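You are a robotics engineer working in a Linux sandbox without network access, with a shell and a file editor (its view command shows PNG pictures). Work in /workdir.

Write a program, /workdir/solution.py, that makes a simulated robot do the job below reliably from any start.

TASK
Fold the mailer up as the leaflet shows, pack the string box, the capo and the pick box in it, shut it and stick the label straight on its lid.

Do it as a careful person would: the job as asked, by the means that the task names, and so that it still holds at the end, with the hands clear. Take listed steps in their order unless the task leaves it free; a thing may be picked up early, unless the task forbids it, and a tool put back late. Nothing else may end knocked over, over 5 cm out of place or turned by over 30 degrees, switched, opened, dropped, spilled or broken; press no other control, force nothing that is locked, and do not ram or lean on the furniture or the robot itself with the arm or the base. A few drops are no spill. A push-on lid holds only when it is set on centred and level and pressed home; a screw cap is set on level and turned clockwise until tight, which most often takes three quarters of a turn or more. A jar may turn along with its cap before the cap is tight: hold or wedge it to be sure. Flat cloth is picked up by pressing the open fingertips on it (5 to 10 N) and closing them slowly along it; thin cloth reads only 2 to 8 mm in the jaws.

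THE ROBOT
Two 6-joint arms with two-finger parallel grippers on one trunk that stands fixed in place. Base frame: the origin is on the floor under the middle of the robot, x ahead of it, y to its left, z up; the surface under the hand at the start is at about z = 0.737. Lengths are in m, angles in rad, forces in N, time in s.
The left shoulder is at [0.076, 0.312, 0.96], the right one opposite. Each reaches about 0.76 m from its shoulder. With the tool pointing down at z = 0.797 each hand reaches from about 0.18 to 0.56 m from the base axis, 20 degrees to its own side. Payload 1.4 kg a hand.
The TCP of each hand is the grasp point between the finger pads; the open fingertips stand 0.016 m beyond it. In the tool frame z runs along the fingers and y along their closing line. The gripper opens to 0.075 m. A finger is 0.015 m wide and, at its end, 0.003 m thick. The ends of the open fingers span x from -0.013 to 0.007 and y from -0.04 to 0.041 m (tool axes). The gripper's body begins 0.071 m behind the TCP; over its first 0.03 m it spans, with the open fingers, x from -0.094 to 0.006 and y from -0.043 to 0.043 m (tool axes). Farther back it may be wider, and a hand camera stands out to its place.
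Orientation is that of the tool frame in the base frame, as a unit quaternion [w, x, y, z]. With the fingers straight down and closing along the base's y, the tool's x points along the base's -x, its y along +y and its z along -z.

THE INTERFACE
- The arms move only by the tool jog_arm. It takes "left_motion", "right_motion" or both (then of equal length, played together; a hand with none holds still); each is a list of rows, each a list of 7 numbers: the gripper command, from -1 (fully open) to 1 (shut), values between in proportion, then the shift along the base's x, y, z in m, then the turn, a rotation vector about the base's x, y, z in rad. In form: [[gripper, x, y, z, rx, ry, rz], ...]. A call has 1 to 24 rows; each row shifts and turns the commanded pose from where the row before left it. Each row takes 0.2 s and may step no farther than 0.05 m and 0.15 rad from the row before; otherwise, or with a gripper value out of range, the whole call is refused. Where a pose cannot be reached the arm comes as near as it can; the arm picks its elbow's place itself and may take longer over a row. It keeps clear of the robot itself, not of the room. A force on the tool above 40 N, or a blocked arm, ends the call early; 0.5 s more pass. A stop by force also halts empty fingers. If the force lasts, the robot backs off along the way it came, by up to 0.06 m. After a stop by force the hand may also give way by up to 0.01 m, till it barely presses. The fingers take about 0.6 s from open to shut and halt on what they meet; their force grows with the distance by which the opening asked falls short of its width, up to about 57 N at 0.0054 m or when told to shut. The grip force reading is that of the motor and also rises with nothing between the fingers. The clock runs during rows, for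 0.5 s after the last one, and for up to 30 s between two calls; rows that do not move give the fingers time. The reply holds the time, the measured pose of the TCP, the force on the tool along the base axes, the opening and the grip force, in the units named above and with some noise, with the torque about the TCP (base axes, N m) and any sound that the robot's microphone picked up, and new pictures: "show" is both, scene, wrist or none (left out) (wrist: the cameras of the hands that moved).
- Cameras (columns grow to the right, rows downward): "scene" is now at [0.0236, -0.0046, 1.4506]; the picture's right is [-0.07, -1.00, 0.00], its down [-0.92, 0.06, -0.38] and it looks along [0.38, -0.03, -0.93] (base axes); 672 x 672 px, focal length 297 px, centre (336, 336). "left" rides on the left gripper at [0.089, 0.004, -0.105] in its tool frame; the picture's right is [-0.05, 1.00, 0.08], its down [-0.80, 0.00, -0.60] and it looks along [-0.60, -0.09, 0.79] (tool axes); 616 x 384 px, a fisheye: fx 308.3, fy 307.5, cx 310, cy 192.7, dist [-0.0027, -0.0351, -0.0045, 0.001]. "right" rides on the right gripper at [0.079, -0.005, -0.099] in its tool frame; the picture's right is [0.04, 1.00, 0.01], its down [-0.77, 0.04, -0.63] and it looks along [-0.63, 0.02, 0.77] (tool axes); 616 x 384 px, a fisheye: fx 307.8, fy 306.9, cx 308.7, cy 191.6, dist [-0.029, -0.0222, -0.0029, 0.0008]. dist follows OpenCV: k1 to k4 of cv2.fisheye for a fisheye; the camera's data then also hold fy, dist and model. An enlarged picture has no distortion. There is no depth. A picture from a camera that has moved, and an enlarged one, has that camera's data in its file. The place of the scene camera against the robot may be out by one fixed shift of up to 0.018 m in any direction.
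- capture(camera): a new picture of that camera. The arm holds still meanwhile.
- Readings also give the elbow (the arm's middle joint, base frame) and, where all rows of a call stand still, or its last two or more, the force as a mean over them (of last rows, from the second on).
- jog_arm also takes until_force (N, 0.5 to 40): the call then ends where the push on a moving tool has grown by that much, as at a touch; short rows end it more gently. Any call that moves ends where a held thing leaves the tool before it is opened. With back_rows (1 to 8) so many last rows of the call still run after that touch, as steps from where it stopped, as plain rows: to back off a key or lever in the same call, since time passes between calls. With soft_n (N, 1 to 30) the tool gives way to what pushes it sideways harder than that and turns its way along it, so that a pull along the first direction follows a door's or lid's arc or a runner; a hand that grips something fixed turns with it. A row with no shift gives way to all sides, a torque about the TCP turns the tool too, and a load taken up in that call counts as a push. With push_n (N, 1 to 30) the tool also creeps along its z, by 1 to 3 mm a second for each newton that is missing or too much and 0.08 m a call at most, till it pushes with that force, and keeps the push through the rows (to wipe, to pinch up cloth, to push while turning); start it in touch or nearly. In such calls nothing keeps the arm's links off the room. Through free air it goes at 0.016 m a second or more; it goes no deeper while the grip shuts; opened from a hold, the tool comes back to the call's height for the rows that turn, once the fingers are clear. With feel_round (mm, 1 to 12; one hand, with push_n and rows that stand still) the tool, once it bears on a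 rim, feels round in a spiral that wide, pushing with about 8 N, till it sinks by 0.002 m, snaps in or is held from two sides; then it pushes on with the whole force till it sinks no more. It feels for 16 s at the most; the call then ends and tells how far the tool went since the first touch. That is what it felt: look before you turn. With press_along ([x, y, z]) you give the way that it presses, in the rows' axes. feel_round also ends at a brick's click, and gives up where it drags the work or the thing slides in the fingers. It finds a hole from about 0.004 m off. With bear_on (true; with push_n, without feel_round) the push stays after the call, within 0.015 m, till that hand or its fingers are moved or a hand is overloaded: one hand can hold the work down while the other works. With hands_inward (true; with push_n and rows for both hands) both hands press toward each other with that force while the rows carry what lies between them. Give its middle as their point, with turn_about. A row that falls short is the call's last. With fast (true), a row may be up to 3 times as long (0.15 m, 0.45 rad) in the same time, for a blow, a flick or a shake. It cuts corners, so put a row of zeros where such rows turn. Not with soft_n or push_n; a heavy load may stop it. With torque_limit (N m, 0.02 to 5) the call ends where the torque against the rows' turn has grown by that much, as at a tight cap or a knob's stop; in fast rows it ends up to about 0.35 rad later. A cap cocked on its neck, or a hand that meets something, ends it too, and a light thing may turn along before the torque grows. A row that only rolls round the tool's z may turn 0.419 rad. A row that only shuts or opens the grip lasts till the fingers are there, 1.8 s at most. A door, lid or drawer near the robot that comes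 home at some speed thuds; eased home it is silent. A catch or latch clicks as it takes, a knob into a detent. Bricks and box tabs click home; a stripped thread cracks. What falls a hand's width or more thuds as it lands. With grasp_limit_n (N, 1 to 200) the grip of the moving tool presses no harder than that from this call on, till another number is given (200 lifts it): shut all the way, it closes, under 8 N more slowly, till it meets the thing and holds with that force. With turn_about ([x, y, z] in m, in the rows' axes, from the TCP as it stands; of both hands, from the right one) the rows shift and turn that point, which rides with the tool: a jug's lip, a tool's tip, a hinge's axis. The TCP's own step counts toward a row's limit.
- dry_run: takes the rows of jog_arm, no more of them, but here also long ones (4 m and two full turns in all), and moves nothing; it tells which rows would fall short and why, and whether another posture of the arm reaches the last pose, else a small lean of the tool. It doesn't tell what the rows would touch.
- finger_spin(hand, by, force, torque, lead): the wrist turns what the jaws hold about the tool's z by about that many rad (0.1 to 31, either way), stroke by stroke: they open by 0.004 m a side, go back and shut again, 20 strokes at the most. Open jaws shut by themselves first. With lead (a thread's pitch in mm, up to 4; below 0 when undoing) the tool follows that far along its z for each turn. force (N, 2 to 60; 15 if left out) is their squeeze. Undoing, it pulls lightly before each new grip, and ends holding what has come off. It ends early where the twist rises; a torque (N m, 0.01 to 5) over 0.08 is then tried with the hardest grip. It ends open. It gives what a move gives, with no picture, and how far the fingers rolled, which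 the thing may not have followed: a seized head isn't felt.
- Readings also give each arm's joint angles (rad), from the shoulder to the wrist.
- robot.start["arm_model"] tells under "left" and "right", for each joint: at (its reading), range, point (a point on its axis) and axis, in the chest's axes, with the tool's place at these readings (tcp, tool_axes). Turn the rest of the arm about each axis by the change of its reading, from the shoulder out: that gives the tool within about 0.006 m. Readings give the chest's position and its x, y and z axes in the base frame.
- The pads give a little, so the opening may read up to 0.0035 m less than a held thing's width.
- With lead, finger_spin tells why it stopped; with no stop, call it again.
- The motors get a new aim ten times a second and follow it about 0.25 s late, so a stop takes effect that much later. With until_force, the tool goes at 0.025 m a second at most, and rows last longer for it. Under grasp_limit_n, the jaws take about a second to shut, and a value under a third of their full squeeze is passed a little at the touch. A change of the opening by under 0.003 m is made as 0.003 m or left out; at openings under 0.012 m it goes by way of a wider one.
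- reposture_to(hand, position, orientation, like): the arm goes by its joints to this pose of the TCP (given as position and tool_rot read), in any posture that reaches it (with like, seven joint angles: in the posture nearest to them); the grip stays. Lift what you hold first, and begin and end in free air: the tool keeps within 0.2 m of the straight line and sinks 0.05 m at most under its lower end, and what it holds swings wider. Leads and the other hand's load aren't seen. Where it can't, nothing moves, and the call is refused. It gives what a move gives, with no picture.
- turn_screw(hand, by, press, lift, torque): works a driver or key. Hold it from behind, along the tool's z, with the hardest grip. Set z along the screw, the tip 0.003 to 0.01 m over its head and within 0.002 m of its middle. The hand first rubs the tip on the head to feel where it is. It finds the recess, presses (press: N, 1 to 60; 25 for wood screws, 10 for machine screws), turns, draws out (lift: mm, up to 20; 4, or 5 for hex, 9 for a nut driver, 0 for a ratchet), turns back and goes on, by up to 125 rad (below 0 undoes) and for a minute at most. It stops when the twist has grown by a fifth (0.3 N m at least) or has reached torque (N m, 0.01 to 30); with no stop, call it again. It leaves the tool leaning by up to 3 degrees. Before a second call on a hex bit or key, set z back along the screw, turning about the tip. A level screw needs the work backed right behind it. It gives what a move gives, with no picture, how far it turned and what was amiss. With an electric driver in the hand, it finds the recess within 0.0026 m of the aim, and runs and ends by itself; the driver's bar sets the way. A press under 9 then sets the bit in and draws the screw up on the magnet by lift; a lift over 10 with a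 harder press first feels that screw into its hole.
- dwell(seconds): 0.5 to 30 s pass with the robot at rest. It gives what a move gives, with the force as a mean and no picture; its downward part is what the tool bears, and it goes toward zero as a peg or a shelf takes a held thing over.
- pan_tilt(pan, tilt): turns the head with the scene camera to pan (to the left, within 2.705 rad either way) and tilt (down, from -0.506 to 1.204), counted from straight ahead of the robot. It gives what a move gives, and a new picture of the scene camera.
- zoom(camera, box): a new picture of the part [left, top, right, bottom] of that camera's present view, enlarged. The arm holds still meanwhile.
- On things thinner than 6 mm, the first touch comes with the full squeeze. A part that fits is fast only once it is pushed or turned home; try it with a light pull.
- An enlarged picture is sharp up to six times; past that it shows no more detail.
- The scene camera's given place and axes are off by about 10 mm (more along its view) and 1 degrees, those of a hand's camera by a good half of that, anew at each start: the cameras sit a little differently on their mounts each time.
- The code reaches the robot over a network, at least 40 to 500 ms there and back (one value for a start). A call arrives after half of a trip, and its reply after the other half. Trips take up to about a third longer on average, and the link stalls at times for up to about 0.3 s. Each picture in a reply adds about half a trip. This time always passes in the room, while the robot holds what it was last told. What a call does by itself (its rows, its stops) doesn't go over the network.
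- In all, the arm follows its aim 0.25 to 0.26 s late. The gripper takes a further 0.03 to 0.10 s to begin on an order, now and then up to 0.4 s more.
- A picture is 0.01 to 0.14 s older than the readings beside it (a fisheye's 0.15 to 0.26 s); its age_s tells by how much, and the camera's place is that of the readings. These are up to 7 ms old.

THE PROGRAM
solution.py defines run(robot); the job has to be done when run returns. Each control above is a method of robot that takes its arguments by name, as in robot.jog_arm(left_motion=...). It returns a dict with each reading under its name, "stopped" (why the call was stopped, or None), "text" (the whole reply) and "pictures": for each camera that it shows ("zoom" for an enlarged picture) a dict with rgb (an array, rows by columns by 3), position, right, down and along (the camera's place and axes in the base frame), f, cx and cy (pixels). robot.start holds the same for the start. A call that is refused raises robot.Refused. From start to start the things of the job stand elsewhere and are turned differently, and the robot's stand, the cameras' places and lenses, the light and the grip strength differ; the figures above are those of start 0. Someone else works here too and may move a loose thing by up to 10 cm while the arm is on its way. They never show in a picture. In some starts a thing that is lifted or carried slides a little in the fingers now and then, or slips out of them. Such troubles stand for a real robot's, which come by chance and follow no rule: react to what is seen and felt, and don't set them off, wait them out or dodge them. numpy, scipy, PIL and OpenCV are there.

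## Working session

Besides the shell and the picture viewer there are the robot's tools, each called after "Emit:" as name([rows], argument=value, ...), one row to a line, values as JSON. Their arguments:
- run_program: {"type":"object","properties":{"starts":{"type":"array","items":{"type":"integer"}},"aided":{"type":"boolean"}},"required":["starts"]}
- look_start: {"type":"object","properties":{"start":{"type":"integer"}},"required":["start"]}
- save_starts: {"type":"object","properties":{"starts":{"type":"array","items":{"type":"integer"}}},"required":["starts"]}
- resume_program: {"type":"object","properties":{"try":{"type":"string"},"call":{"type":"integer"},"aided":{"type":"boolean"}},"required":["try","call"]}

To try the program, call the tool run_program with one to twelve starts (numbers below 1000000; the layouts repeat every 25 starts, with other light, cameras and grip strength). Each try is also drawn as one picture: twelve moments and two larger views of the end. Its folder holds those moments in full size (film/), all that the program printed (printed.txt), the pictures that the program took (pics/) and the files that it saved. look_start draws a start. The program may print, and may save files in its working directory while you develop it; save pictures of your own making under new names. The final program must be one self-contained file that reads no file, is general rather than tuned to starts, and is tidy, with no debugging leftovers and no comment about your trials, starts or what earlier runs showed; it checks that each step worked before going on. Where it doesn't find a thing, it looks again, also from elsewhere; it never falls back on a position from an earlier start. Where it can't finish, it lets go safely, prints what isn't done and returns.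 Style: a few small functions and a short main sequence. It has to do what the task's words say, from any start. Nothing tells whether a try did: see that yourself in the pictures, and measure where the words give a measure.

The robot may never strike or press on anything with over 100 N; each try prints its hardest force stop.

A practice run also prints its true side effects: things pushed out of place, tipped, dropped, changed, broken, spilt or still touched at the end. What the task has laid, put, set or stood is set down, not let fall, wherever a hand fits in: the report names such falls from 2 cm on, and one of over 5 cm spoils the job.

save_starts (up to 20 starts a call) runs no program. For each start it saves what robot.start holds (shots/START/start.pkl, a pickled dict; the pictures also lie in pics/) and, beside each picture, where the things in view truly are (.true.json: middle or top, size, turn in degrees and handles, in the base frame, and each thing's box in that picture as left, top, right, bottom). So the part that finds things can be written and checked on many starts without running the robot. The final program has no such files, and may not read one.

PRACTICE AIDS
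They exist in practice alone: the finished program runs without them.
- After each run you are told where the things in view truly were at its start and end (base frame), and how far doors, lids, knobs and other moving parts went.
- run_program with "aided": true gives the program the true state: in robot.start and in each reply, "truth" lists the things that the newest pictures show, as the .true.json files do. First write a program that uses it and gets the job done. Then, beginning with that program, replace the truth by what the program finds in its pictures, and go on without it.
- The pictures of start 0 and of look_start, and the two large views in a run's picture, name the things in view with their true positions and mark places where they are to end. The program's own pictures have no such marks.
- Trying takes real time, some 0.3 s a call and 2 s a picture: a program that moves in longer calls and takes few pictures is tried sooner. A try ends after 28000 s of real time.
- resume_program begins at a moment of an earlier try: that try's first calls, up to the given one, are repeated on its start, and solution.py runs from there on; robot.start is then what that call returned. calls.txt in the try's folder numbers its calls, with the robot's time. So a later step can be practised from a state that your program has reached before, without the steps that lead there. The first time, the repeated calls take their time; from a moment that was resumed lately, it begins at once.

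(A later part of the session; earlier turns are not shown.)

```bash
cd /workdir && ls && wc -l src/* dev/*.py && cat src/a_geo.py src/b_model.py src/c_arm.py
```

```text
dev
m.py
mk.py
mo
mont.py
pics
runs
shots
solution.py
src
start0
    57 src/a_geo.py
    81 src/b_model.py
   141 src/c_arm.py
   267 src/d_world.py
   237 src/e_rig.py
   126 src/f_fold.py
    64 src/g_walls.py
    96 src/h_sides.py
    37 src/i_pack.py
    49 src/j_lid.py
    95 dev/base.py
    51 dev/cal1.py
    45 dev/cal2.py
    29 dev/cal3.py
    21 dev/cal4.py
   187 dev/dbg.py
    24 dev/e1.py
    18 dev/e2.py
    23 dev/e3.py
    19 dev/fr.py
    10 dev/lib.py
    39 dev/mock.py
    13 dev/off.py
    38 dev/old_lid.py
    16 dev/probe.py
    15 dev/reach.py
    15 dev/rect.py
    12 dev/tips.py
    20 dev/top.py
    60 dev/vis.py
    17 dev/x1.py
     8 dev/x10.py
    18 dev/x11.py
    15 dev/x12.py
    14 dev/x13.py
     9 dev/x14.py
    14 dev/x15.py
    12 dev/x16.py
    18 dev/x17.py
    13 dev/x18.py
    13 dev/x19.py
    20 dev/x2.py
     5 dev/x20.py
    15 dev/x21.py
     4 dev/x22.py
    17 dev/x23.py
     8 dev/x24.py
     8 dev/x25.py
    13 dev/x26.py
     4 dev/x27.py
     5 dev/x28.py
     7 dev/x29.py
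    20 dev/x3.py
    23 dev/x4.py
    30 dev/x5.py
    21 dev/x6.py
    21 dev/x7.py
    13 dev/x8.py
    14 dev/x9.py
  2304 total
import re
from itertools import product
from typing import NamedTuple

import cv2
import numpy as np
from scipy.ndimage import map_coordinates
from scipy.spatial import cKDTree
from scipy.spatial.transform import Rotation

A = np.array
rad = np.radians
HANDS = ("left", "right")
UP, LEVEL = A([0.0, 0.0, 1.0]), A([1.0, 1.0, 0.0])


class Trouble(Exception):
    """A step cannot be done or did not work."""


# ---------------------------------------------------------------- geometry

def unit(v):
    v = A(v, float)
    return v / np.linalg.norm(v, axis=-1, keepdims=True)


def short(value, wanted, scale):
    """A cost for falling short of what is wanted."""
    return (np.maximum(wanted - value, 0) / scale) ** 2


def rot(v):
    """Matrix of a rotation vector, or matrices of many."""
    v = A(v, float)
    return cv2.Rodrigues(v)[0] if v.ndim == 1 else Rotation.from_rotvec(v.reshape(-1, 3)).as_matrix().reshape(*v.shape, 3)


def rotvec(R):
    return cv2.Rodrigues(R)[0].ravel()


def frame(z, x=None, y=None):
    """Tool axes with the fingers along z and x (or else y) as near as may be to the way given."""
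    z = unit(z)
    x = np.cross(y, z) if x is None else A(x, float)
    x = unit(x - z * (x @ z))
    return np.stack([x, np.cross(z, x), z], 1)


DOWN = frame([0, 0, -1], x=[-1, 0, 0])


def leaning(toward, tilt, roll):
    """Tool axes for a hand whose body leans by tilt toward a level direction, its camera rolled away from the robot."""
    return rot(np.cross(UP, unit(toward)) * rad(tilt)) @ rot(UP * rad(roll)) @ DOWN

# ---------------------------------------------------------------- the mailer's cut pattern
# Mailer frame: origin under the middle of its floor, u to the right, v toward the lid, in mm.

CARD = 2.8


def mirrored(half):
    return half + [(-u, v) for u, v in half[::-1]]


def cut_pattern():
    """For each panel: its parent, a point of the crease between them, the crease's axis, its outline."""
    panels = {
        "floor": (None, (0, 0), (1, 0), mirrored([(98.4, -61.4), (98.4, 61.4)])),
        "front": ("floor", (0, -61.4), (-1, 0),
                  mirrored([(0, -106.5), (7, -109.4), (10.5, -116.4), (95, -116.4), (95, -61.4)])),
        "back": ("floor", (0, 61.4), (1, 0), mirrored([(95, 61.4), (95, 116.5)])),
        "lid": ("back", (0, 116.5), (1, 0), mirrored([(87, 116.5), (87, 236)])),
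        "tuck": ("lid", (0, 236), (1, 0), mirrored([(82.4, 236), (82.4, 262), (80, 273), (72, 281.3), (61, 284)])),
    }
    ear = [(95, 64), (149.5, 64), (152.2, 67), (152.2, 98.5), (128, 111.7), (95, 114.4)]
    wing = [(87, 118), (99, 122.5), (111.5, 133.5), (123.5, 151), (132.8, 170), (132.8, 212.8), (87, 228.6)]
    inner = [(213, 20), (216.2, 22), (216.2, 42.5), (213, 44.5), (213, 55.6), (160, 58.5)]
    for k, s in (("R", 1), ("L", -1)):
        for name, parent, u0, outline in (
                ("fear", "front", 95, [(u, -v) for u, v in ear[::-1]]),
                ("bear", "back", 95, ear),
                ("outer", "floor", 98.4, [(98.4, -62), (153.4, -62), (153.4, 62), (98.4, 62)]),
                ("top", "outer" + k, 153.4, [(153.4, -58.7), (160, -58.5), (160, 58.5), (153.4, 58.7)]),
                ("inner", "top" + k, 160, [(u, -v) for u, v in inner[::-1]] + inner),
                ("wing", "lid", 87, wing)):
            panels[name + k] = (parent, (s * u0, 0), (0, -s), [(s * u, v) for u, v in outline][::s])
    return panels


PANELS = cut_pattern()
CREASES = list(PANELS)[1:]
SLOTS = [[(a * u, b * v) for u, v in ((89.6, 19), (89.6, 45), (94, 45), (94, 19))][::a * b]
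         for a in (1, -1) for b in (1, -1)]


def flat(points):
    """Points of the pattern as they lie in the unfolded card's middle plane (m)."""
    return np.c_[A(points, float), np.full(len(points), CARD / 2)] / 1000


def fold(angles, R0=np.eye(3), t0=np.zeros(3)):
    """The rigid motion (R, t) of every panel for these crease angles."""
    out = {"floor": (R0, t0)}
    for name, angle in zip(CREASES, angles):
        parent, (u, v), (a, b), _ = PANELS[name]
        R, t = out[parent]
        r, c = rot([a * angle, b * angle, 0]), A([u, v, CARD / 2]) / 1000
        out[name] = (R @ r, t + R @ (c - r @ c))
    return out


def edge_samples(step=4):
    """Points along the pattern's edges: panel number, place, direction, and whether it is a crease or a slit."""
    outlines = [A(p[3], np.float32) for p in PANELS.values()]
    rows = []
    for k, poly in enumerate(outlines + [A(s, np.float32) for s in SLOTS]):
        for a, b in zip(poly, np.roll(poly, -1, 0)):
            length = np.linalg.norm(b - a)
            if length < 7:
                continue
            d, n = (b - a) / length, max(1, int((length - 4) / step))
            for s in 2 + (length - 4) * (np.arange(n) + 0.5) / n:
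                p, slot = a + d * s, k >= len(outlines)
                near = [not slot and any(cv2.pointPolygonTest(o, (float(p[0] + d[1] * w), float(p[1] - d[0] * w)), False) >= 0
                                         for o in outlines) for w in (0.3, 4)]
                rows.append((0 if slot else k, *p, *d, near[0], near[1] and not near[0]))
    rows = A(rows)
    return rows[:, 0].astype(int), flat(rows[:, 1:3]), np.c_[rows[:, 3:5], 0 * rows[:, 0]], rows[:, 5] > 0, rows[:, 6] > 0


EDGE_PANEL, EDGE_POINT, EDGE_WAY, EDGE_CREASE, EDGE_SLIT = edge_samples()
PANEL_POINTS = {name: np.r_[EDGE_POINT[EDGE_PANEL == k][::2],
                            flat(panel[3] + [(u, v) for u in range(-210, 211, 10) for v in range(-110, 290, 10)
                                             if cv2.pointPolygonTest(A(panel[3], np.float32), (u, v), False) > 0])]
                for k, (name, panel) in enumerate(PANELS.items())}
# ---------------------------------------------------------------- arms and cameras

JOINTS = [0, 1, 3, 4, 5, 6]
TIP = A([-0.002, 0.0, 0.016])          # between the fingertips, from the TCP in tool axes
STIFFNESS = A([70, 70, 70, 11, 11, 11])    # of the joints, N m per rad
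SAG = rad([0, 0.05, 0.08, 0.55, 0.5, 0])   # how far the joints give, per N m
# Balls that cover a hand: x, y, z from the fingertips and radius (mm). The first two are the fingertips.
FINGER_BALLS = [(x, s * y, z, r) for x, y, z, r in (
    (0, 1, -4, 4), (1, 3, -17, 5), (-13, 3, -18, 5), (-1, 6, -34, 8), (-17, 6, -34, 7), (-31, 6, -36, 7),
    (-5, 10, -57, 12), (-28, 10, -57, 12), (-51, 10, -59, 12)) for s in (1, -1)]
HAND_BALLS = A(FINGER_BALLS + [(x, y, -94, 22) for x in (-11, -42, -73) for y in (-27, 27)] + [
    (-42, 0, -135, 34), (-42, 0, -180, 34), (91, 0, -130, 26), (40, 0, -138, 10)]) / 1000
BALL_SPREAD = np.sign(HAND_BALLS[:, 1]) * np.r_[np.full(len(FINGER_BALLS), 0.5), np.full(10, 0.22)]
RADII = np.r_[HAND_BALLS[:, 3], np.full(11, 0.038), 0.045, 0.045]


class Arm:
    """Kinematics of one arm, for one pose or many. Its poses are those of the point between the fingertips."""

    UPRIGHT = A([0, 0, 0, 0, np.pi / 2, 0])

    def __init__(self, start, hand):
        m, chest = start["arm_model"][hand], A(start["chest position"])
        self.at, self.range = A(m["at"])[JOINTS], A(m["range"])[JOINTS]
        self.points, self.axes = A(m["point"])[JOINTS] + chest, unit(A(m["axis"])[JOINTS])
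        self.R = Rotation.from_matrix(A(m["tool_axes"]).T).as_matrix()
        self.p = A(m["tcp"]) + chest + self.R @ TIP
        self.p, self.R, self.points, self.axes = self.forward(self.UPRIGHT)
        self.at = self.UPRIGHT

    def forward(self, q):
        """Tip, tool axes, and a point and the axis of every joint."""
        turns = rot(self.axes * (q - self.at)[..., None])
        R, t, points, axes = np.eye(3) + 0 * turns[..., 0, :, :], np.zeros(3), [], []
        for j, (c, a) in enumerate(zip(self.points, self.axes)):
            points.append(R @ c + t)
            axes.append(R @ a)
            R = R @ turns[..., j, :, :]
            t = points[-1] - R @ c
        return R @ self.p + t, R @ self.R, np.stack(points, -2), np.stack(axes, -2)

    def inverse(self, p, R):
        """Joint angles for a pose, whether or not the joints can turn that far."""
        base, shoulder, elbow, pitch = self.points[:4]
        centre = A([*self.points[5, :2], self.points[4, 2]])
        x, y, z = np.moveaxis(p - R @ (self.p - centre) - base, -1, 0)
        swing = np.arctan2(y, x)
        M = rot(-swing[..., None] * UP) @ R
        dip = np.arctan2(M[..., 0, 2], M[..., 2, 2]) % (2 * np.pi)
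        upper, fore, wrist, foot = (complex(d[2], d[0]) for d in (elbow - shoulder, pitch - elbow, centre - pitch, shoulder - base))
        span = z + 1j * np.hypot(x, y) - foot - wrist * np.exp(1j * dip)
        bend = np.arccos(np.clip((np.abs(span) ** 2 - abs(upper) ** 2 - abs(fore) ** 2) / (2 * abs(upper * fore)), -1, 1))
        bend = np.where(bend > 0.15, bend - np.angle(fore / upper), 0)
        lift = np.angle(span / (upper + fore * np.exp(1j * bend)))
        turns = [swing, lift, bend, dip - lift - bend, -np.arcsin(np.clip(M[..., 1, 2], -1, 1)), np.arctan2(M[..., 1, 0], M[..., 1, 1])]
        return self.UPRIGHT + np.stack(turns, -1) * np.sign(self.axes.sum(1))

    def slack(self, q):
        """How far the joints are from the ends of their ranges."""
        return np.minimum(q - self.range[:, 0], self.range[:, 1] - q).min(-1)

    def balls(self, q, gap):
        """Centres of the balls that cover the hand and the arm."""
        p, R, points, _ = self.forward(q)
        hand = HAND_BALLS[:, :3] + np.multiply.outer(gap, BALL_SPREAD)[..., None] * [0, 1, 0]
        links = [np.linspace(points[..., j, :], points[..., j + 1, :], n, axis=-2) for j, n in ((1, 5), (2, 7))]
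        return np.concatenate([p[..., None, :] + hand @ np.swapaxes(R, -1, -2), *links, points[..., 4:5, :]], -2)

    def give(self, q, force):
        """How much farther the joints must be sent for the fingertips to press with this force."""
        p, _, points, axes = self.forward(q)
        return (np.cross(axes, p[..., None, :] - points) * force[..., None, :]).sum(-1) / STIFFNESS

    def sag(self, q):
        """How far the arm's own weight bends each joint."""
        p, R, points, axes = self.forward(q)
        centres = np.r_[(points[1:5] + points[2:6]) / 2, [p + R @ [-0.04, 0, -0.115]]]
        weights = np.outer([1.47, 0.98, 0.46, 0.4, 0.75], -9.81 * UP)
        return SAG * [axes[j] @ np.cross(centres - points[j], weights)[max(j - 1, 0):].sum(0) for j in range(6)]


def distance_apart(way, others):
    """The least distance between one arm's balls along a way and the other arm's along each of several ways."""
    use = np.r_[0, 1, 12, 13, 16:len(RADII)]
    steps = np.arange(max(len(way), others.shape[1]))
    a = way[..., use, :].astype(np.float32)[np.minimum(steps, len(way) - 1)]
    b = others[..., use, :].astype(np.float32)[:, np.minimum(steps, others.shape[1] - 1)]
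    square = (b ** 2).sum(-1)[..., None] + (a ** 2).sum(-1)[..., None, :] - b @ (2 * a.swapaxes(-1, -2))
    return (np.sqrt(np.abs(square)) - np.add.outer(RADII[use], RADII[use]).astype(np.float32)).min((1, 2, 3, 4))


class Camera:
    """A picture with its lens and its place."""

    def __init__(self, picture):
        self.rgb = picture["rgb"]
        self.p = A(picture["position"], float)
        self.R = Rotation.from_matrix(A([picture[k] for k in ("right", "down", "along")]).T).as_matrix()
        self.f = A([picture["f"], picture.get("fy", picture["f"])])
        self.centre = A([picture["cx"], picture["cy"]]) - 0.5
        self.lens = [*picture["dist"][::-1], 1] if picture.get("dist") is not None else None

    def project(self, X):
        d = (X - self.p) @ self.R
        if self.lens is None:
            return self.centre + self.f * d[..., :2] / np.maximum(d[..., 2:], 1e-3)
        r = np.linalg.norm(d[..., :2], axis=-1, keepdims=True) + 1e-12
        angle = np.minimum(np.arctan2(r, d[..., 2:]), 1.4)
        return self.centre + self.f * d[..., :2] / r * angle * np.polyval(self.lens, angle ** 2)

    def ray(self, uv):
        xy = (A(uv, float) - self.centre) / self.f
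        if self.lens is None:
            return unit(np.concatenate([xy, np.ones_like(xy[..., :1])], -1)) @ self.R.T
        angle = r = np.linalg.norm(xy, axis=-1, keepdims=True) + 1e-12
        for _ in range(8):
            angle = r / np.polyval(self.lens, angle ** 2)
        return np.concatenate([xy / r * np.sin(angle), np.cos(angle)], -1) @ self.R.T

    def on_level(self, uv, z):
        """Where the rays of these pixels meet the height z."""
        d = self.ray(uv)
        return self.p + d * (z - self.p[2]) / d[..., 2:]

    def sees(self, uv, border=4):
        inside = ((uv > border) & (uv < A(self.rgb.shape[1::-1]) - 1 - border)).all(-1)
        return inside if self.lens is None else inside & (np.linalg.norm((uv - self.centre) / self.f, axis=-1) < 0.93)


def sample(image, uv):
    return map_coordinates(image, [uv[..., 1], uv[..., 0]], order=1, mode="nearest")


def brownness(rgb):
    smooth = cv2.GaussianBlur(rgb.astype(np.float32), (0, 0), 0.7) + 8
    return np.log(smooth[..., 0] / smooth[..., 2])


def lightness(rgb):
    return np.log(cv2.GaussianBlur(rgb.astype(np.float32).mean(2), (0, 0), 0.7) + 8)
```

```bash
cd /workdir && cat src/d_world.py src/e_rig.py
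```

```text
# ---------------------------------------------------------------- what the pictures tell

def hand_blocks(gap):
    """Corners of the convex blocks that make up a hand, from the point between the fingertips (m)."""
    def block(*slices):
        return A([(x, y, z) for z, xs, ys in slices for x in xs for y in ys]) / 1000
    g = gap * 500
    return [block((0, (-6, 7), (s * g, s * (g + 2.5))), (-20, (-21, 7), (s * g, s * (g + 6))),
                  (-72, (-80, 7), (s * g, s * (g + 26))), (-87, (-90, 7), (s * g, s * (g + 26)))) for s in (1, -1)] + [
        block((-85, (-93, 9), (-max(45, g + 28), max(45, g + 28))), (-112, (-93, 9), (-45, 45))),
        block((-112, (-75, -9), (-33, 33)), (-215, (-75, -9), (-33, 33))),
        block((-140, (-12, -10), (-7, 7)), (-152, (-12, -10), (-7, 7)), (-120, (85, 87), (-7, 7)), (-135, (95, 97), (-7, 7))),
        block((-108, (70, 112), (-22, 22)), (-152, (70, 112), (-22, 22)))]


HAND_CORNERS, CORNER_SPREAD = (np.concatenate(hand_blocks(gap))[np.r_[8:16, 24:64]] for gap in (0, 0.075))
CORNER_SPREAD = (CORNER_SPREAD - HAND_CORNERS) / 0.075


class World:
    """A running estimate, with its covariance, of the arms' and cameras' errors and of the mailer's state."""

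    OFFSET = {"left": slice(0, 6), "right": slice(6, 12)}           # joint offsets
    PLAY = {"left": slice(12, 18), "right": slice(18, 24)}          # the joints' play in the newest picture
    MOUNT = {"left": slice(24, 30), "right": slice(30, 36), "scene": slice(36, 42)}
    BOX = slice(42, 48)                                             # x, y, z, two tilts, yaw
    FOLDS = slice(48, 48 + len(CREASES))

    def __init__(self, arms):
        self.arms = arms
        joints, mount = rad([1, 0.8, 0.8, 1.5, 1.5, 2.5]), [0.005] * 3 + [0.008] * 3
        spread = np.r_[joints, joints, np.zeros(12), mount, mount, [0.012] * 3, [0.015] * 3, np.zeros(6 + len(CREASES))]
        self.x, self.P = np.zeros(len(spread)), np.diag(spread ** 2 + 1e-12)

    def reset(self, index, value, spread):
        self.x[index] = value
        self.P[index, :] = self.P[:, index] = 0
        k = np.arange(len(self.x))[index]
        self.P[k, k] = np.square(spread) + 1e-12

    def loosen(self, shift=0.004, turn=2.0):
        """Allow for the mailer having slid on the table."""
        k = self.BOX.start + A([0, 1, 5])
        self.P[k, k] += A([shift, shift, rad(turn)]) ** 2

    def expect(self, spread, **degrees):
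        for name, angle in degrees.items():
            self.reset(self.FOLDS.start + CREASES.index(name), rad(angle), rad(spread))

    def angle(self, name):
        return np.degrees(self.x[self.FOLDS][CREASES.index(name)])

    def box(self, x=None):
        b = (self.x if x is None else x)[self.BOX]
        return rot([0, 0, b[5]]) @ rot([b[3], b[4], 0]), b[:3].copy()

    def panels(self, x=None):
        return fold((self.x if x is None else x)[self.FOLDS], *self.box(x))

    def card(self, without=(), **degrees):
        """Points all over the mailer, as it is and on the way to these crease angles."""
        now = self.x[self.FOLDS]
        later = [rad(degrees[name]) if name in degrees else angle for name, angle in zip(CREASES, now)]
        return np.concatenate([PANEL_POINTS[name] @ R.T + t for angles in np.linspace(now, later, 6 if degrees else 1)
                               for name, (R, t) in fold(angles, *self.box()).items() if name not in without])

    def true_pose(self, hand, q, p, R, x=None, bend=None):
        """Where something that rides on a hand truly is, given where the readings put it."""
        x = self.x if x is None else x
        arm = self.arms[hand]
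        p0, R0 = arm.forward(q)[:2]
        p1, R1 = arm.forward(q + x[self.OFFSET[hand]] + x[self.PLAY[hand]] + (arm.sag(q) if bend is None else bend))[:2]
        return p1 + R1 @ R0.T @ (p - p0), R1 @ R0.T @ R

    def aim(self, view, x=None):
        """Put a picture's camera where it truly was."""
        x = self.x if x is None else x
        p, R = view.told
        if view.name in HANDS:
            p, R = self.true_pose(view.name, view.q[view.name], p, R, x, view.bend)
        mount = x[self.MOUNT[view.name]]
        view.p, view.R = p + R @ mount[:3], R @ rot(mount[3:])
        return view

    def update(self, measure, active, weigh):
        """One step of an iterated Kalman filter; self.prior holds the belief before the measurement."""
        x0, P0 = self.prior
        miss = measure(self.x)
        J = np.zeros((len(miss), len(x0)))
        for k in active:
            J[:, k] = (measure(self.x + 1e-5 * (np.arange(len(x0)) == k)) - miss) / 1e-5
        step = np.zeros(len(x0))
        for _ in range(5):
            Jw = J.T * weigh(miss + J @ step)
            P = np.linalg.solve(np.eye(len(x0)) + P0 @ Jw @ J, P0)
            step = x0 - self.x - P @ Jw @ (miss + J @ (x0 - self.x))
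        self.x, self.P = self.x + step, (P + P.T) / 2
        return miss + J @ step

    def free(self, *slices):
        """The numbers in these parts of the state that are not known exactly."""
        k = np.concatenate([np.arange(len(self.x))[s] for s in slices])
        return k[np.diag(self.prior[1])[k] > 1e-10]

    def edges(self, x=None):
        """Points, directions and outward normals of the edge samples, and their panels' normals."""
        moves = list(self.panels(x).values())
        R, t = A([m[0] for m in moves])[EDGE_PANEL], A([m[1] for m in moves])[EDGE_PANEL]
        way = np.einsum("nij,nj->ni", R, EDGE_WAY)
        return np.einsum("nij,nj->ni", R, EDGE_POINT) + t, way, np.cross(way, R[:, :, 2]), R[:, :, 2]

    def card_along(self, origin, X):
        """For the rays from origin through X: how far along (X is at 1) they first meet a panel, and which."""
        best, which = np.full(len(X), np.inf), np.full(len(X), -1)
        for k, (name, (R, t)) in enumerate(self.panels().items()):
            o, d = (origin - t) @ R, (X - origin) @ R
            s = (CARD / 2000 - o[2]) / np.where(np.abs(d[:, 2]) < 1e-9, 1e-9, d[:, 2])
            hit, poly = (o[:2] + s[:, None] * d[:, :2]) * 1000, A(PANELS[name][3], float)
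            a, b = poly[None], np.roll(poly, -1, 0)[None]
            u, v = hit[:, :1], hit[:, 1:]
            crossed = ((a[..., 1] > v) != (b[..., 1] > v)) & (
                u < a[..., 0] + (v - a[..., 1]) * (b[..., 0] - a[..., 0]) / (b[..., 1] - a[..., 1] + 1e-9))
            nearer = (crossed.sum(1) % 2 == 1) & (s > 0) & (s < best)
            best[nearer], which[nearer] = s[nearer], k
        return best, which

    def hand_mask(self, view):
        """The pixels of a picture that the hands and wrists may cover."""
        mask = np.zeros(view.rgb.shape[:2], np.uint8)
        for hand in HANDS:
            p, R, points, _ = self.arms[hand].forward(view.q[hand] + self.x[self.OFFSET[hand]])
            blocks = [p + b @ R.T for b in hand_blocks(view.gap[hand])[:3 if hand == view.name else None]]
            if hand != view.name:
                cube = A([(x, y, z) for x in (-1, 1) for y in (-1, 1) for z in (-1, 1)]) * 0.036
                blocks += [np.r_[points[j] + cube, points[j + 1] + cube] for j in (2, 3, 4)]
            for b in blocks:
                if (((b - view.p) @ view.R[:, 2]) > 0.005).all():
                    uv = np.clip(view.project(b), -5000, 5000)
                    cv2.fillConvexPoly(mask, cv2.convexHull(uv.astype(np.int32)), 1)
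        return cv2.dilate(mask, np.ones((7, 7), np.uint8))

    def outline_in(self, view):
        """The mailer's edges in a picture: pixel, outward normal, height on the cut face, visibility, backdrop."""
        X, way, out, normal = self.edges()
        uv = self.aim(view).project(X)
        along = unit(view.project(X + way * 1e-3) - uv + 1e-9)
        n = np.c_[along[:, 1], -along[:, 0]]
        n *= np.sign(((view.project(X + out * 1e-3) - uv) * n).sum(1) + 1e-9)[:, None]
        sight = unit(view.p - X)
        facing = (normal * sight).sum(1)
        lift = np.where((out * sight).sum(1) > 0, -1 * EDGE_CREASE, 1) * np.sign(facing) * CARD / 2000
        reach = np.linalg.norm(view.p - X, axis=1)
        hidden = (1 - self.card_along(view.p, X - out * 1e-3)[0]) * reach > 0.004
        behind = self.card_along(view.p, view.p + view.ray(uv + n * 0.003 * view.f[0] / reach[:, None]))[1]
        visible = view.sees(uv) & ~hidden & (np.abs(facing) > 0.12) & (sample(self.hand_mask(view), uv) == 0)
        return view.project(X + normal * lift[:, None]), n, lift, visible, behind

    def see(self, view, reaches=(10, 6, 4, 2.5, 2), least=0.55):
        """Fit the mailer's outline to a picture; gives the share of its visible edge that was found."""
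        own = [self.MOUNT[view.name]]
        if view.name in HANDS:
            self.reset(self.PLAY[view.name], 0, rad([0.15, 0.08, 0.08, 0.2, 0.15, 0.3]))
            own += [self.OFFSET[view.name], self.PLAY[view.name]]
        self.prior = self.x.copy(), self.P.copy()
        active, brown = self.free(*own, self.BOX, self.FOLDS), brownness(view.rgb)
        if view.shift is not None:
            self.x[own[0]][3:] += view.shift
        for reach in reaches:
            uv, n, lift, visible, behind = self.outline_in(view)
            visible &= behind < 0
            s = np.arange(-reach, reach + 0.1, 0.25)
            inner, outer = (sample(brown, uv[:, None] + n[:, None] * (s + side)[:, None]) for side in (-1, 1))
            best = (inner - outer).argmax(1)
            found = visible & ((inner - outer).max(1) > 0.1) & (best > 0) & (best < len(s) - 1)
            target = uv + n * (s[best] - 0.2)[:, None]

            def measure(x):
                X, _, _, normal = self.edges(x)
                return ((self.aim(view, x).project(X + normal * lift[:, None]) - target) * n).sum(1)[found]
            miss = self.update(measure, active, lambda r: 0.5 / (1 + (r / (reach / 3)) ** 2) ** 2)
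        found[found] = np.abs(miss) < 1.3
        view.marks = uv, visible, found
        share = found.sum() / max(visible.sum(), 40)
        if share < least:
            self.x, self.P = self.prior
        self.aim(view)
        return share

    def search_turn(self, view):
        """The turn of a camera that best lays the mailer's outline on the picture."""
        uv, n, _, visible, behind = self.outline_in(view)
        use = visible & (behind < 0)
        brown, d = cv2.GaussianBlur(brownness(view.rgb), (0, 0), 2), view.ray(uv[use])
        shifts = np.stack(np.meshgrid(*[np.arange(-42, 43, 3)] * 2), -1).reshape(-1, 1, 2)
        options = []
        for roll in rad(np.arange(-6, 7, 2)):
            at = view.project(view.p + d @ rot(view.R[:, 2] * roll)) + shifts
            score = np.clip(sample(brown, at - n[use] * 4) - sample(brown, at + n[use] * 4), -0.1, 0.35).mean(1)
            du, dv = shifts[score.argmax(), 0] / view.f
            options.append((score.max(), dv, -du, -roll))
        return A(max(options)[1:])

    def search_box(self, view, far, turn):
        """Move the mailer on the table to where its outline best fits a picture."""
        _, _, _, visible, behind = self.outline_in(view)
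        use = visible & (behind < 0)
        X, _, out, _ = (a[use] for a in self.edges())
        brown, middle = cv2.GaussianBlur(brownness(view.rgb), (0, 0), 2), self.box()[1]
        shifts = A([(x, y, 0) for x, y in product(np.arange(-far, far + 1e-6, 0.004), repeat=2)])
        options = []
        for yaw in rad(np.arange(-turn, turn + 1, 2)):
            inner, outer = (sample(brown, view.project((X + out * side - middle) @ rot(UP * yaw).T + middle + shifts[:, None]))
                            for side in (-0.005, 0.005))
            score = np.clip(inner - outer, -0.1, 0.35).sum(1)
            options.append((score.max(), *shifts[score.argmax()], 0, 0, yaw))
        self.x[self.BOX] += max(options)[1:]
        self.loosen(0.01, 3)

    def see_fingertips(self, views):
        """Tie a hand's camera to its open fingertips, from those pictures that show them against the card."""
        view = views[-1]
        p, R = view.tool
        tips = A([p + R @ [0.0065, s * (view.gap[view.name] / 2 + 0.002), 0] for s in (-1, 1)])

        def predict(x):
            mount = x[self.MOUNT[view.name]]
            view.p, view.R = view.told[0] + view.told[1] @ mount[:3], view.told[1] @ rot(mount[3:])
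            return view.project(tips)
        found = []
        for uv in predict(self.x):
            window = uv + A([(du, dv) for du in (-22, 0, 22) for dv in (-22, 0, 22)])
            clear = [v for v in views if (self.card_along(self.aim(v).p, v.p + v.ray(window))[1] >= 0).all()]
            found.append(np.median([find_fingertip(v.rgb, uv) for v in clear], axis=0) if clear else [np.nan] * 2)
        found = A(found)
        use = ~np.isnan(found)
        self.prior = self.x.copy(), self.P.copy()
        self.update(lambda x: (predict(x) - found)[use], self.free(self.MOUNT[view.name]), lambda r: 2 / (1 + (r / 8) ** 2))
        return use.all()


def find_fingertip(rgb, uv):
    """The top of the dark finger near uv, seen against card."""
    u, v = np.round(uv).astype(int) - 22
    crop = rgb[v:v + 52, u:u + 44].astype(np.float32)
    red = cv2.resize(cv2.GaussianBlur(crop[..., 0] * 1.5 - crop[..., 2], (0, 0), 0.6), None, fx=4, fy=4, interpolation=cv2.INTER_CUBIC)
    dark = red < (np.percentile(red[-40:], 10) + np.median(red[:40])) / 2
    _, labels, stats, _ = cv2.connectedComponentsWithStats(dark.astype(np.uint8))
    rows, cols = np.nonzero(labels == 1 + stats[1:, cv2.CC_STAT_AREA].argmax())
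    return A([u + (cols[rows < rows.min() + 5].mean() + 0.5) / 4 - 0.5, v + rows.min() / 4 - 0.5])


class View(Camera):
    """A picture together with the robot's readings at that moment."""

    def __init__(self, picture, name, readings, arms):
        super().__init__(picture)
        self.name, self.told, self.shift = name, (self.p, self.R), None
        self.q = {h: A(readings[h + "_joint angles"])[JOINTS] for h in HANDS}
        self.gap = {h: readings[h + "_finger_gap"] for h in HANDS}
        if name in HANDS:
            self.tool, self.bend = read_pose(readings, name), arms[name].sag(self.q[name])


def read_pose(readings, hand):
    R = Rotation.from_quat(np.roll(readings[hand + "_tool_rot"], -1)).as_matrix()
    return A(readings[hand + "_position"]) + R @ TIP, R

# ---------------------------------------------------------------- moving

OPEN = 0.075


class Pose(NamedTuple):
    """A waypoint: the point between the fingertips, the tool's axes, the opening and the force to press with."""
    p: np.ndarray
    R: np.ndarray
    gap: float = 0.0
    force: np.ndarray = np.zeros(3)

    def toward(self, other, share):
        return Pose(self.p + (other.p - self.p) * share, rot(rotvec(other.R @ self.R.T) * share) @ self.R,
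                    other.gap, self.force + (other.force - self.force) * share)

    def moved(self, by=0.0, **changes):
        return self._replace(p=self.p + by, **changes)


class Rig:
    """The robot, moved by true fingertip poses."""

    sounds = ""

    def __init__(self, robot):
        self.robot, self.now = robot, dict(robot.start)
        self.arms = {h: Arm(self.now, h) for h in HANDS}
        self.world = World(self.arms)
        self.sent = {h: read_pose(self.now, h) for h in HANDS}      # the command, as the readings would give it
        self.goal = {h: Pose(*self.sent[h], OPEN) for h in HANDS}   # where the fingertips are meant to be
        self.obstacles = {"robot": (A([0, 0, 0.868]), np.eye(3), A([0.185, 0.5, 0.035]))}    # middle, axes, half size
        self.trim = {h: np.zeros(3) for h in HANDS}                 # what is added to make up for friction

    def call(self, control, **arguments):
        self.now.update(getattr(self.robot, control)(**arguments))
        self.sounds += "".join(re.findall(r"heard:.*", self.now["text"]))
        return self.now

    def heard(self, sound):
        """How often this was heard since the last asking."""
        count, self.sounds = self.sounds.count(sound), ""
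        return count

    def gap(self, hand):
        return self.now[hand + "_finger_gap"]

    def joints(self, hand):
        return A(self.now[hand + "_joint angles"])[JOINTS]

    def pose(self, hand):
        self.world.reset(self.world.PLAY[hand], 0, 0)
        return self.world.true_pose(hand, self.joints(hand), *read_pose(self.now, hand))

    def lag(self, hand):
        """How far the fingertips stay behind the command: what they press with."""
        return self.sent[hand][0] - read_pose(self.now, hand)[0]

    def command_for(self, hand, pose):
        """The command that brings the fingertips to a true pose and makes them press as wanted."""
        arm, offset = self.arms[hand], self.world.x[self.world.OFFSET[hand]]
        q = arm.inverse(pose.p, pose.R)
        q += arm.give(q, pose.force) - offset - arm.sag(q)
        if arm.slack(q) < -0.03:
            raise Trouble(f"the {hand} hand cannot reach {np.round(pose.p, 3).tolist()}")
        return arm.forward(np.clip(q, arm.range[:, 0] + 0.01, arm.range[:, 1] - 0.01))[:2]

    def interpolate(self, ways, step, turn, last):
        """Cut the hands' ways into steps that they take together."""
        steps = {h: [] for h in ways}
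        for k in range(max(map(len, ways.values()))):
            to = {h: way[min(k, len(way) - 1)] for h, way in ways.items()}
            n = max(max((np.linalg.norm(to[h].p - last[h].p) + 0.002 * np.linalg.norm(to[h].force - last[h].force)) / step,
                        np.linalg.norm(rotvec(to[h].R @ last[h].R.T)) / turn, k == 0 or to[h].gap != last[h].gap) for h in ways)
            for h in ways:
                steps[h] += [last[h].toward(to[h], s) for s in np.linspace(0, 1, int(np.ceil(n - 1e-3)) + 1)[1:]]
            last = to
        return steps

    def rows(self, hand, poses):
        """The rows that take a hand's command through these poses."""
        rows = []
        for pose, (p1, R1) in [(pose, self.command_for(hand, pose.moved(self.trim[hand]))) for pose in poses]:
            p0, R0 = self.sent[hand]
            shift, spin = p1 - R1 @ TIP - (p0 - R0 @ TIP), rotvec(R1 @ R0.T)
            shift, spin = shift / max(1, np.linalg.norm(shift) / 0.0499), spin / max(1, np.linalg.norm(spin) / 0.1499)
            self.sent[hand], self.goal[hand] = (p0 - R0 @ TIP + shift + rot(spin) @ R0 @ TIP, rot(spin) @ R0), pose
            rows.append([float(n) for n in (1 - 2 * pose.gap / OPEN, *shift, *spin)])
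        return rows

    def move(self, ways, step=0.035, turn=0.13, wait=0, **options):
        """Take the hands along their waypoints. A stop takes both hands' commands back to where they are."""
        steps = {h: way + way[-1:] * wait for h, way in self.interpolate(ways, step, turn, self.goal).items()}
        while any(steps.values()):
            self.call("jog_arm", **{h + "_motion": self.rows(h, way[:24]) for h, way in steps.items()}, **options)
            done, stopped = 24, self.now["stopped"]
            if stopped or "out of reach" in self.now["text"]:
                meant = dict(self.goal)
                for h in HANDS:
                    if stopped or h + " hand out of reach" in self.now["text"]:
                        self.sent[h], self.goal[h] = read_pose(self.now, h), Pose(*self.pose(h), meant[h].gap)
                        self.trim[h] = np.zeros(3)
                slip = re.search(r"row (\d+).*left the tool", stopped or "")
                if not slip:
                    raise Trouble("an arm was stopped on its way")
                done = int(slip[1])
                self.move({h: [steps[h][done - 1] if h in steps else meant[h]] for h in HANDS}, step=0.015)
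            steps = {h: way[done:] for h, way in steps.items()}

    def shift(self, hand, by, **options):
        self.move({hand: [self.goal[hand].moved(by, force=np.zeros(3))]}, **options)

    def push(self, hand, way, **options):
        """Move a hand that pushes the card, while the hand that holds the card down pushes back."""
        hold = self.goal[OTHER[hand]]
        self.move({hand: way, OTHER[hand]: [hold.moved(force=hold.force * UP - 0.8 * pose.force * LEVEL) for pose in way]}, **options)

    def settle(self, *hands, within=0.0008):
        """Make up for the joints' friction, in free air."""
        for _ in range(4):
            miss = {h: self.goal[h].p - self.pose(h)[0] for h in hands}
            miss = {h: m for h, m in miss.items() if np.linalg.norm(m) > within}
            if not miss:
                return
            for h in miss:
                self.trim[h] = np.clip(self.trim[h] + miss[h], -0.008, 0.008)
            self.move({h: [self.goal[h]] for h in miss})

    def track(self, hand, way, stride=0.014, most=0.03):
        """Push card along waypoints while the other hand holds against it. Gives what is left of the way."""
        other, path = OTHER[hand], self.interpolate({hand: way}, stride / 8, 0.035, self.goal)[hand]
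        places, (p0, R0) = A([pose.p for pose in path]), self.pose(other)
        reached, stalls, drift = 0, 0, np.zeros(3)
        while reached < len(path) - 2 and stalls < 4:
            aim = min(reached + 8, len(path) - 1)
            self.push(hand, [path[aim].moved(drift)], step=stride / 1.5)
            p1, R1 = self.pose(other)
            drift = (p1 - p0 + np.cross(rotvec(R1 @ R0.T) * UP, places[aim] - p0) * (self.gap(other) > 0.001)) * LEVEL
            trim = self.trim[hand] + 0.8 * (self.goal[hand].p - self.pose(hand)[0])
            self.trim[hand] = trim / max(1, np.linalg.norm(trim) / most)
            misses = np.linalg.norm(places[reached:aim + 1] + drift - self.pose(hand)[0], axis=1)
            gain = (misses - 1e-4 * np.arange(len(misses))).argmin()
            reached, stalls = reached + gain, 0 if gain else stalls + 1
            self.watch(hand, drift)
        self.world.x[self.world.BOX][:3] += (self.pose(other)[0] - p0) * LEVEL
        return np.linalg.norm(places[-1] + drift - self.pose(hand)[0])

    def watch(self, hand, drift):
        pass

    def rate(self, hand, options, card, tips):
        """Cost, least room and ball centres of a hand's options (dislike, waypoints), leaving the other arm out."""
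        arm, first = self.arms[hand], 0 if tips else 2
        p, R, gap, force = (A([[pose[k] for pose in way] for _, way in options]) for k in range(4))
        q = arm.inverse(p, R)
        sent = q + arm.give(q, force) - self.world.x[self.world.OFFSET[hand]]
        slack, centres = np.minimum(arm.slack(q), arm.slack(sent)).min(1), arm.balls(q, gap)
        c, r = centres[:, :, first:], RADII[first:]
        lowest = (R[:, :, 2] @ HAND_CORNERS.T + gap[..., None] * (R[:, :, 2] @ CORNER_SPREAD.T)).min(2) + p[..., 2]
        room = 2 * (lowest - self.at(0, 0, 4)[2])
        for middle, axes, half in self.obstacles.values():
            beyond = np.abs((centres - middle) @ axes) - half
            room = np.minimum(room, (np.linalg.norm(np.maximum(beyond, 0), axis=3) + np.minimum(beyond.max(3), 0) - RADII).min(2))
        near = (cKDTree(card).query(c, distance_upper_bound=0.06)[0] - r).min(2)
        cost = A([o[0] for o in options]) + short(room, 0.02, 0.006).max(1) + short(near, 0.008, 0.005).sum(1) + short(slack, 0.2, 0.07)
        return np.where(slack > 0.01, cost, np.inf), room.min(1), np.stack([centres, arm.balls(sent, gap)], 2)

    def best(self, options, cards=None, tips=False):
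        """Of each hand's options (dislike, waypoints) those that together are least disliked and least crowded."""
        one, two = sorted(HANDS, key=lambda h: len(options.get(h, ())))
        cards = {**dict.fromkeys(HANDS, self.world.card()), **(cards or {})}
        (cost1, room1, balls1), (cost2, room2, balls2) = (
            self.rate(h, options[h], cards[h], tips) if h in options else
            (np.zeros(1), np.ones(1), self.rate(h, [(0, [self.goal[h]])], cards[h], tips)[2]) for h in (one, two))
        least, room = np.inf, -1
        for i in np.argsort(cost1)[:30]:
            for rivals in np.array_split(np.argsort(cost2), 1 + len(cost2) // 100):
                rivals = rivals[cost1[i] + cost2[rivals] < least]
                if not len(rivals):
                    break
                apart = distance_apart(balls1[i], balls2[rivals])
                cost = cost1[i] + cost2[rivals] + short(apart, 0.04, 0.006)
                if cost.min() < least:
                    j = rivals[cost.argmin()]
                    least, choice, room = cost.min(), {one: i, two: j}, min(room1[i], room2[j], apart[cost.argmin()])
        if room < -0.003:
            raise Trouble("the arms have no room for this move")
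        self.verdict = least, room, choice
        return {h: options[h][choice[h]][1] for h in options}

    def travel(self, targets):
        """Take the hands to these poses through free air."""
        def ways(hand):
            arm, a, b = self.arms[hand], self.goal[hand], targets[hand]
            q0, q1 = arm.inverse(a.p, a.R), arm.inverse(b.p, b.R)
            for lift, aside, fold_in in product((0, 0.07, 0.15, 0.25, 0.4, 0.6), (0, 0.15, 0.35), (0, 0.5, 1)):
                detour = A([-aside, -lift * (1 + fold_in), lift * fold_in * 1.2, 0, 0, 0])
                q = q0 + np.outer([0, 0, 0.15, 0.3, 0.5, 0.7, 0.85, 1, 1], q1 - q0) + np.outer([0.5, *[1] * 7, 0.5], detour)
                q = np.clip(q, arm.range[:, 0] + 0.13, arm.range[:, 1] - 0.13)
                yield 4 * np.abs(detour).sum(), [Pose(p, R, b.gap) for p, R in zip(*arm.forward(q)[:2])] + [b]
        self.move(self.best({h: list(ways(h)) for h in targets}, tips=True), step=0.045, turn=0.145)

    def view(self, name):
        return View(self.call("capture", camera=name)["pictures"][name], name, self.now, self.arms)

    def close_view(self, centre, half):
        """An enlarged picture of the scene around a point."""
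        head = self.head
        head.p, head.R = head.told
        uv, size = head.project(centre), head.f[0] * half / ((centre - head.p) @ head.R[:, 2])
        corner = np.clip(uv - size, 0, A(head.rgb.shape[1::-1]) - 1 - 2 * size).astype(int)
        box = [int(n) for n in (*corner, *(corner + int(2 * size)))]
        return View(self.call("zoom", camera="scene", box=box)["pictures"]["zoom"], "scene", self.now, self.arms)

    def turn_head(self, pan, tilt):
        self.head = View(self.call("pan_tilt", pan=pan, tilt=tilt)["pictures"]["scene"], "scene", self.now, self.arms)
        return self.head

    # Places and ways in the mailer's frame (mm, degrees).

    def at(self, u, v, w=0):
        R, t = self.world.box()
        return t + R @ A([u, v, w]) / 1000

    def way(self, u, v, w=0):
        return self.world.box()[0] @ unit([u, v, w])

    def follow(self, way, box):
        """Waypoints that were laid out for the mailer's earlier place, taken along to where it is now."""
        R, t = self.world.box()
        turn = R @ box[0].T
        return [Pose(t + turn @ (pose.p - box[1]), turn @ pose.R, pose.gap, turn @ pose.force) for pose in way]

    def local(self, p):
        R, t = self.world.box()
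        return (p - t) @ R * 1000
```

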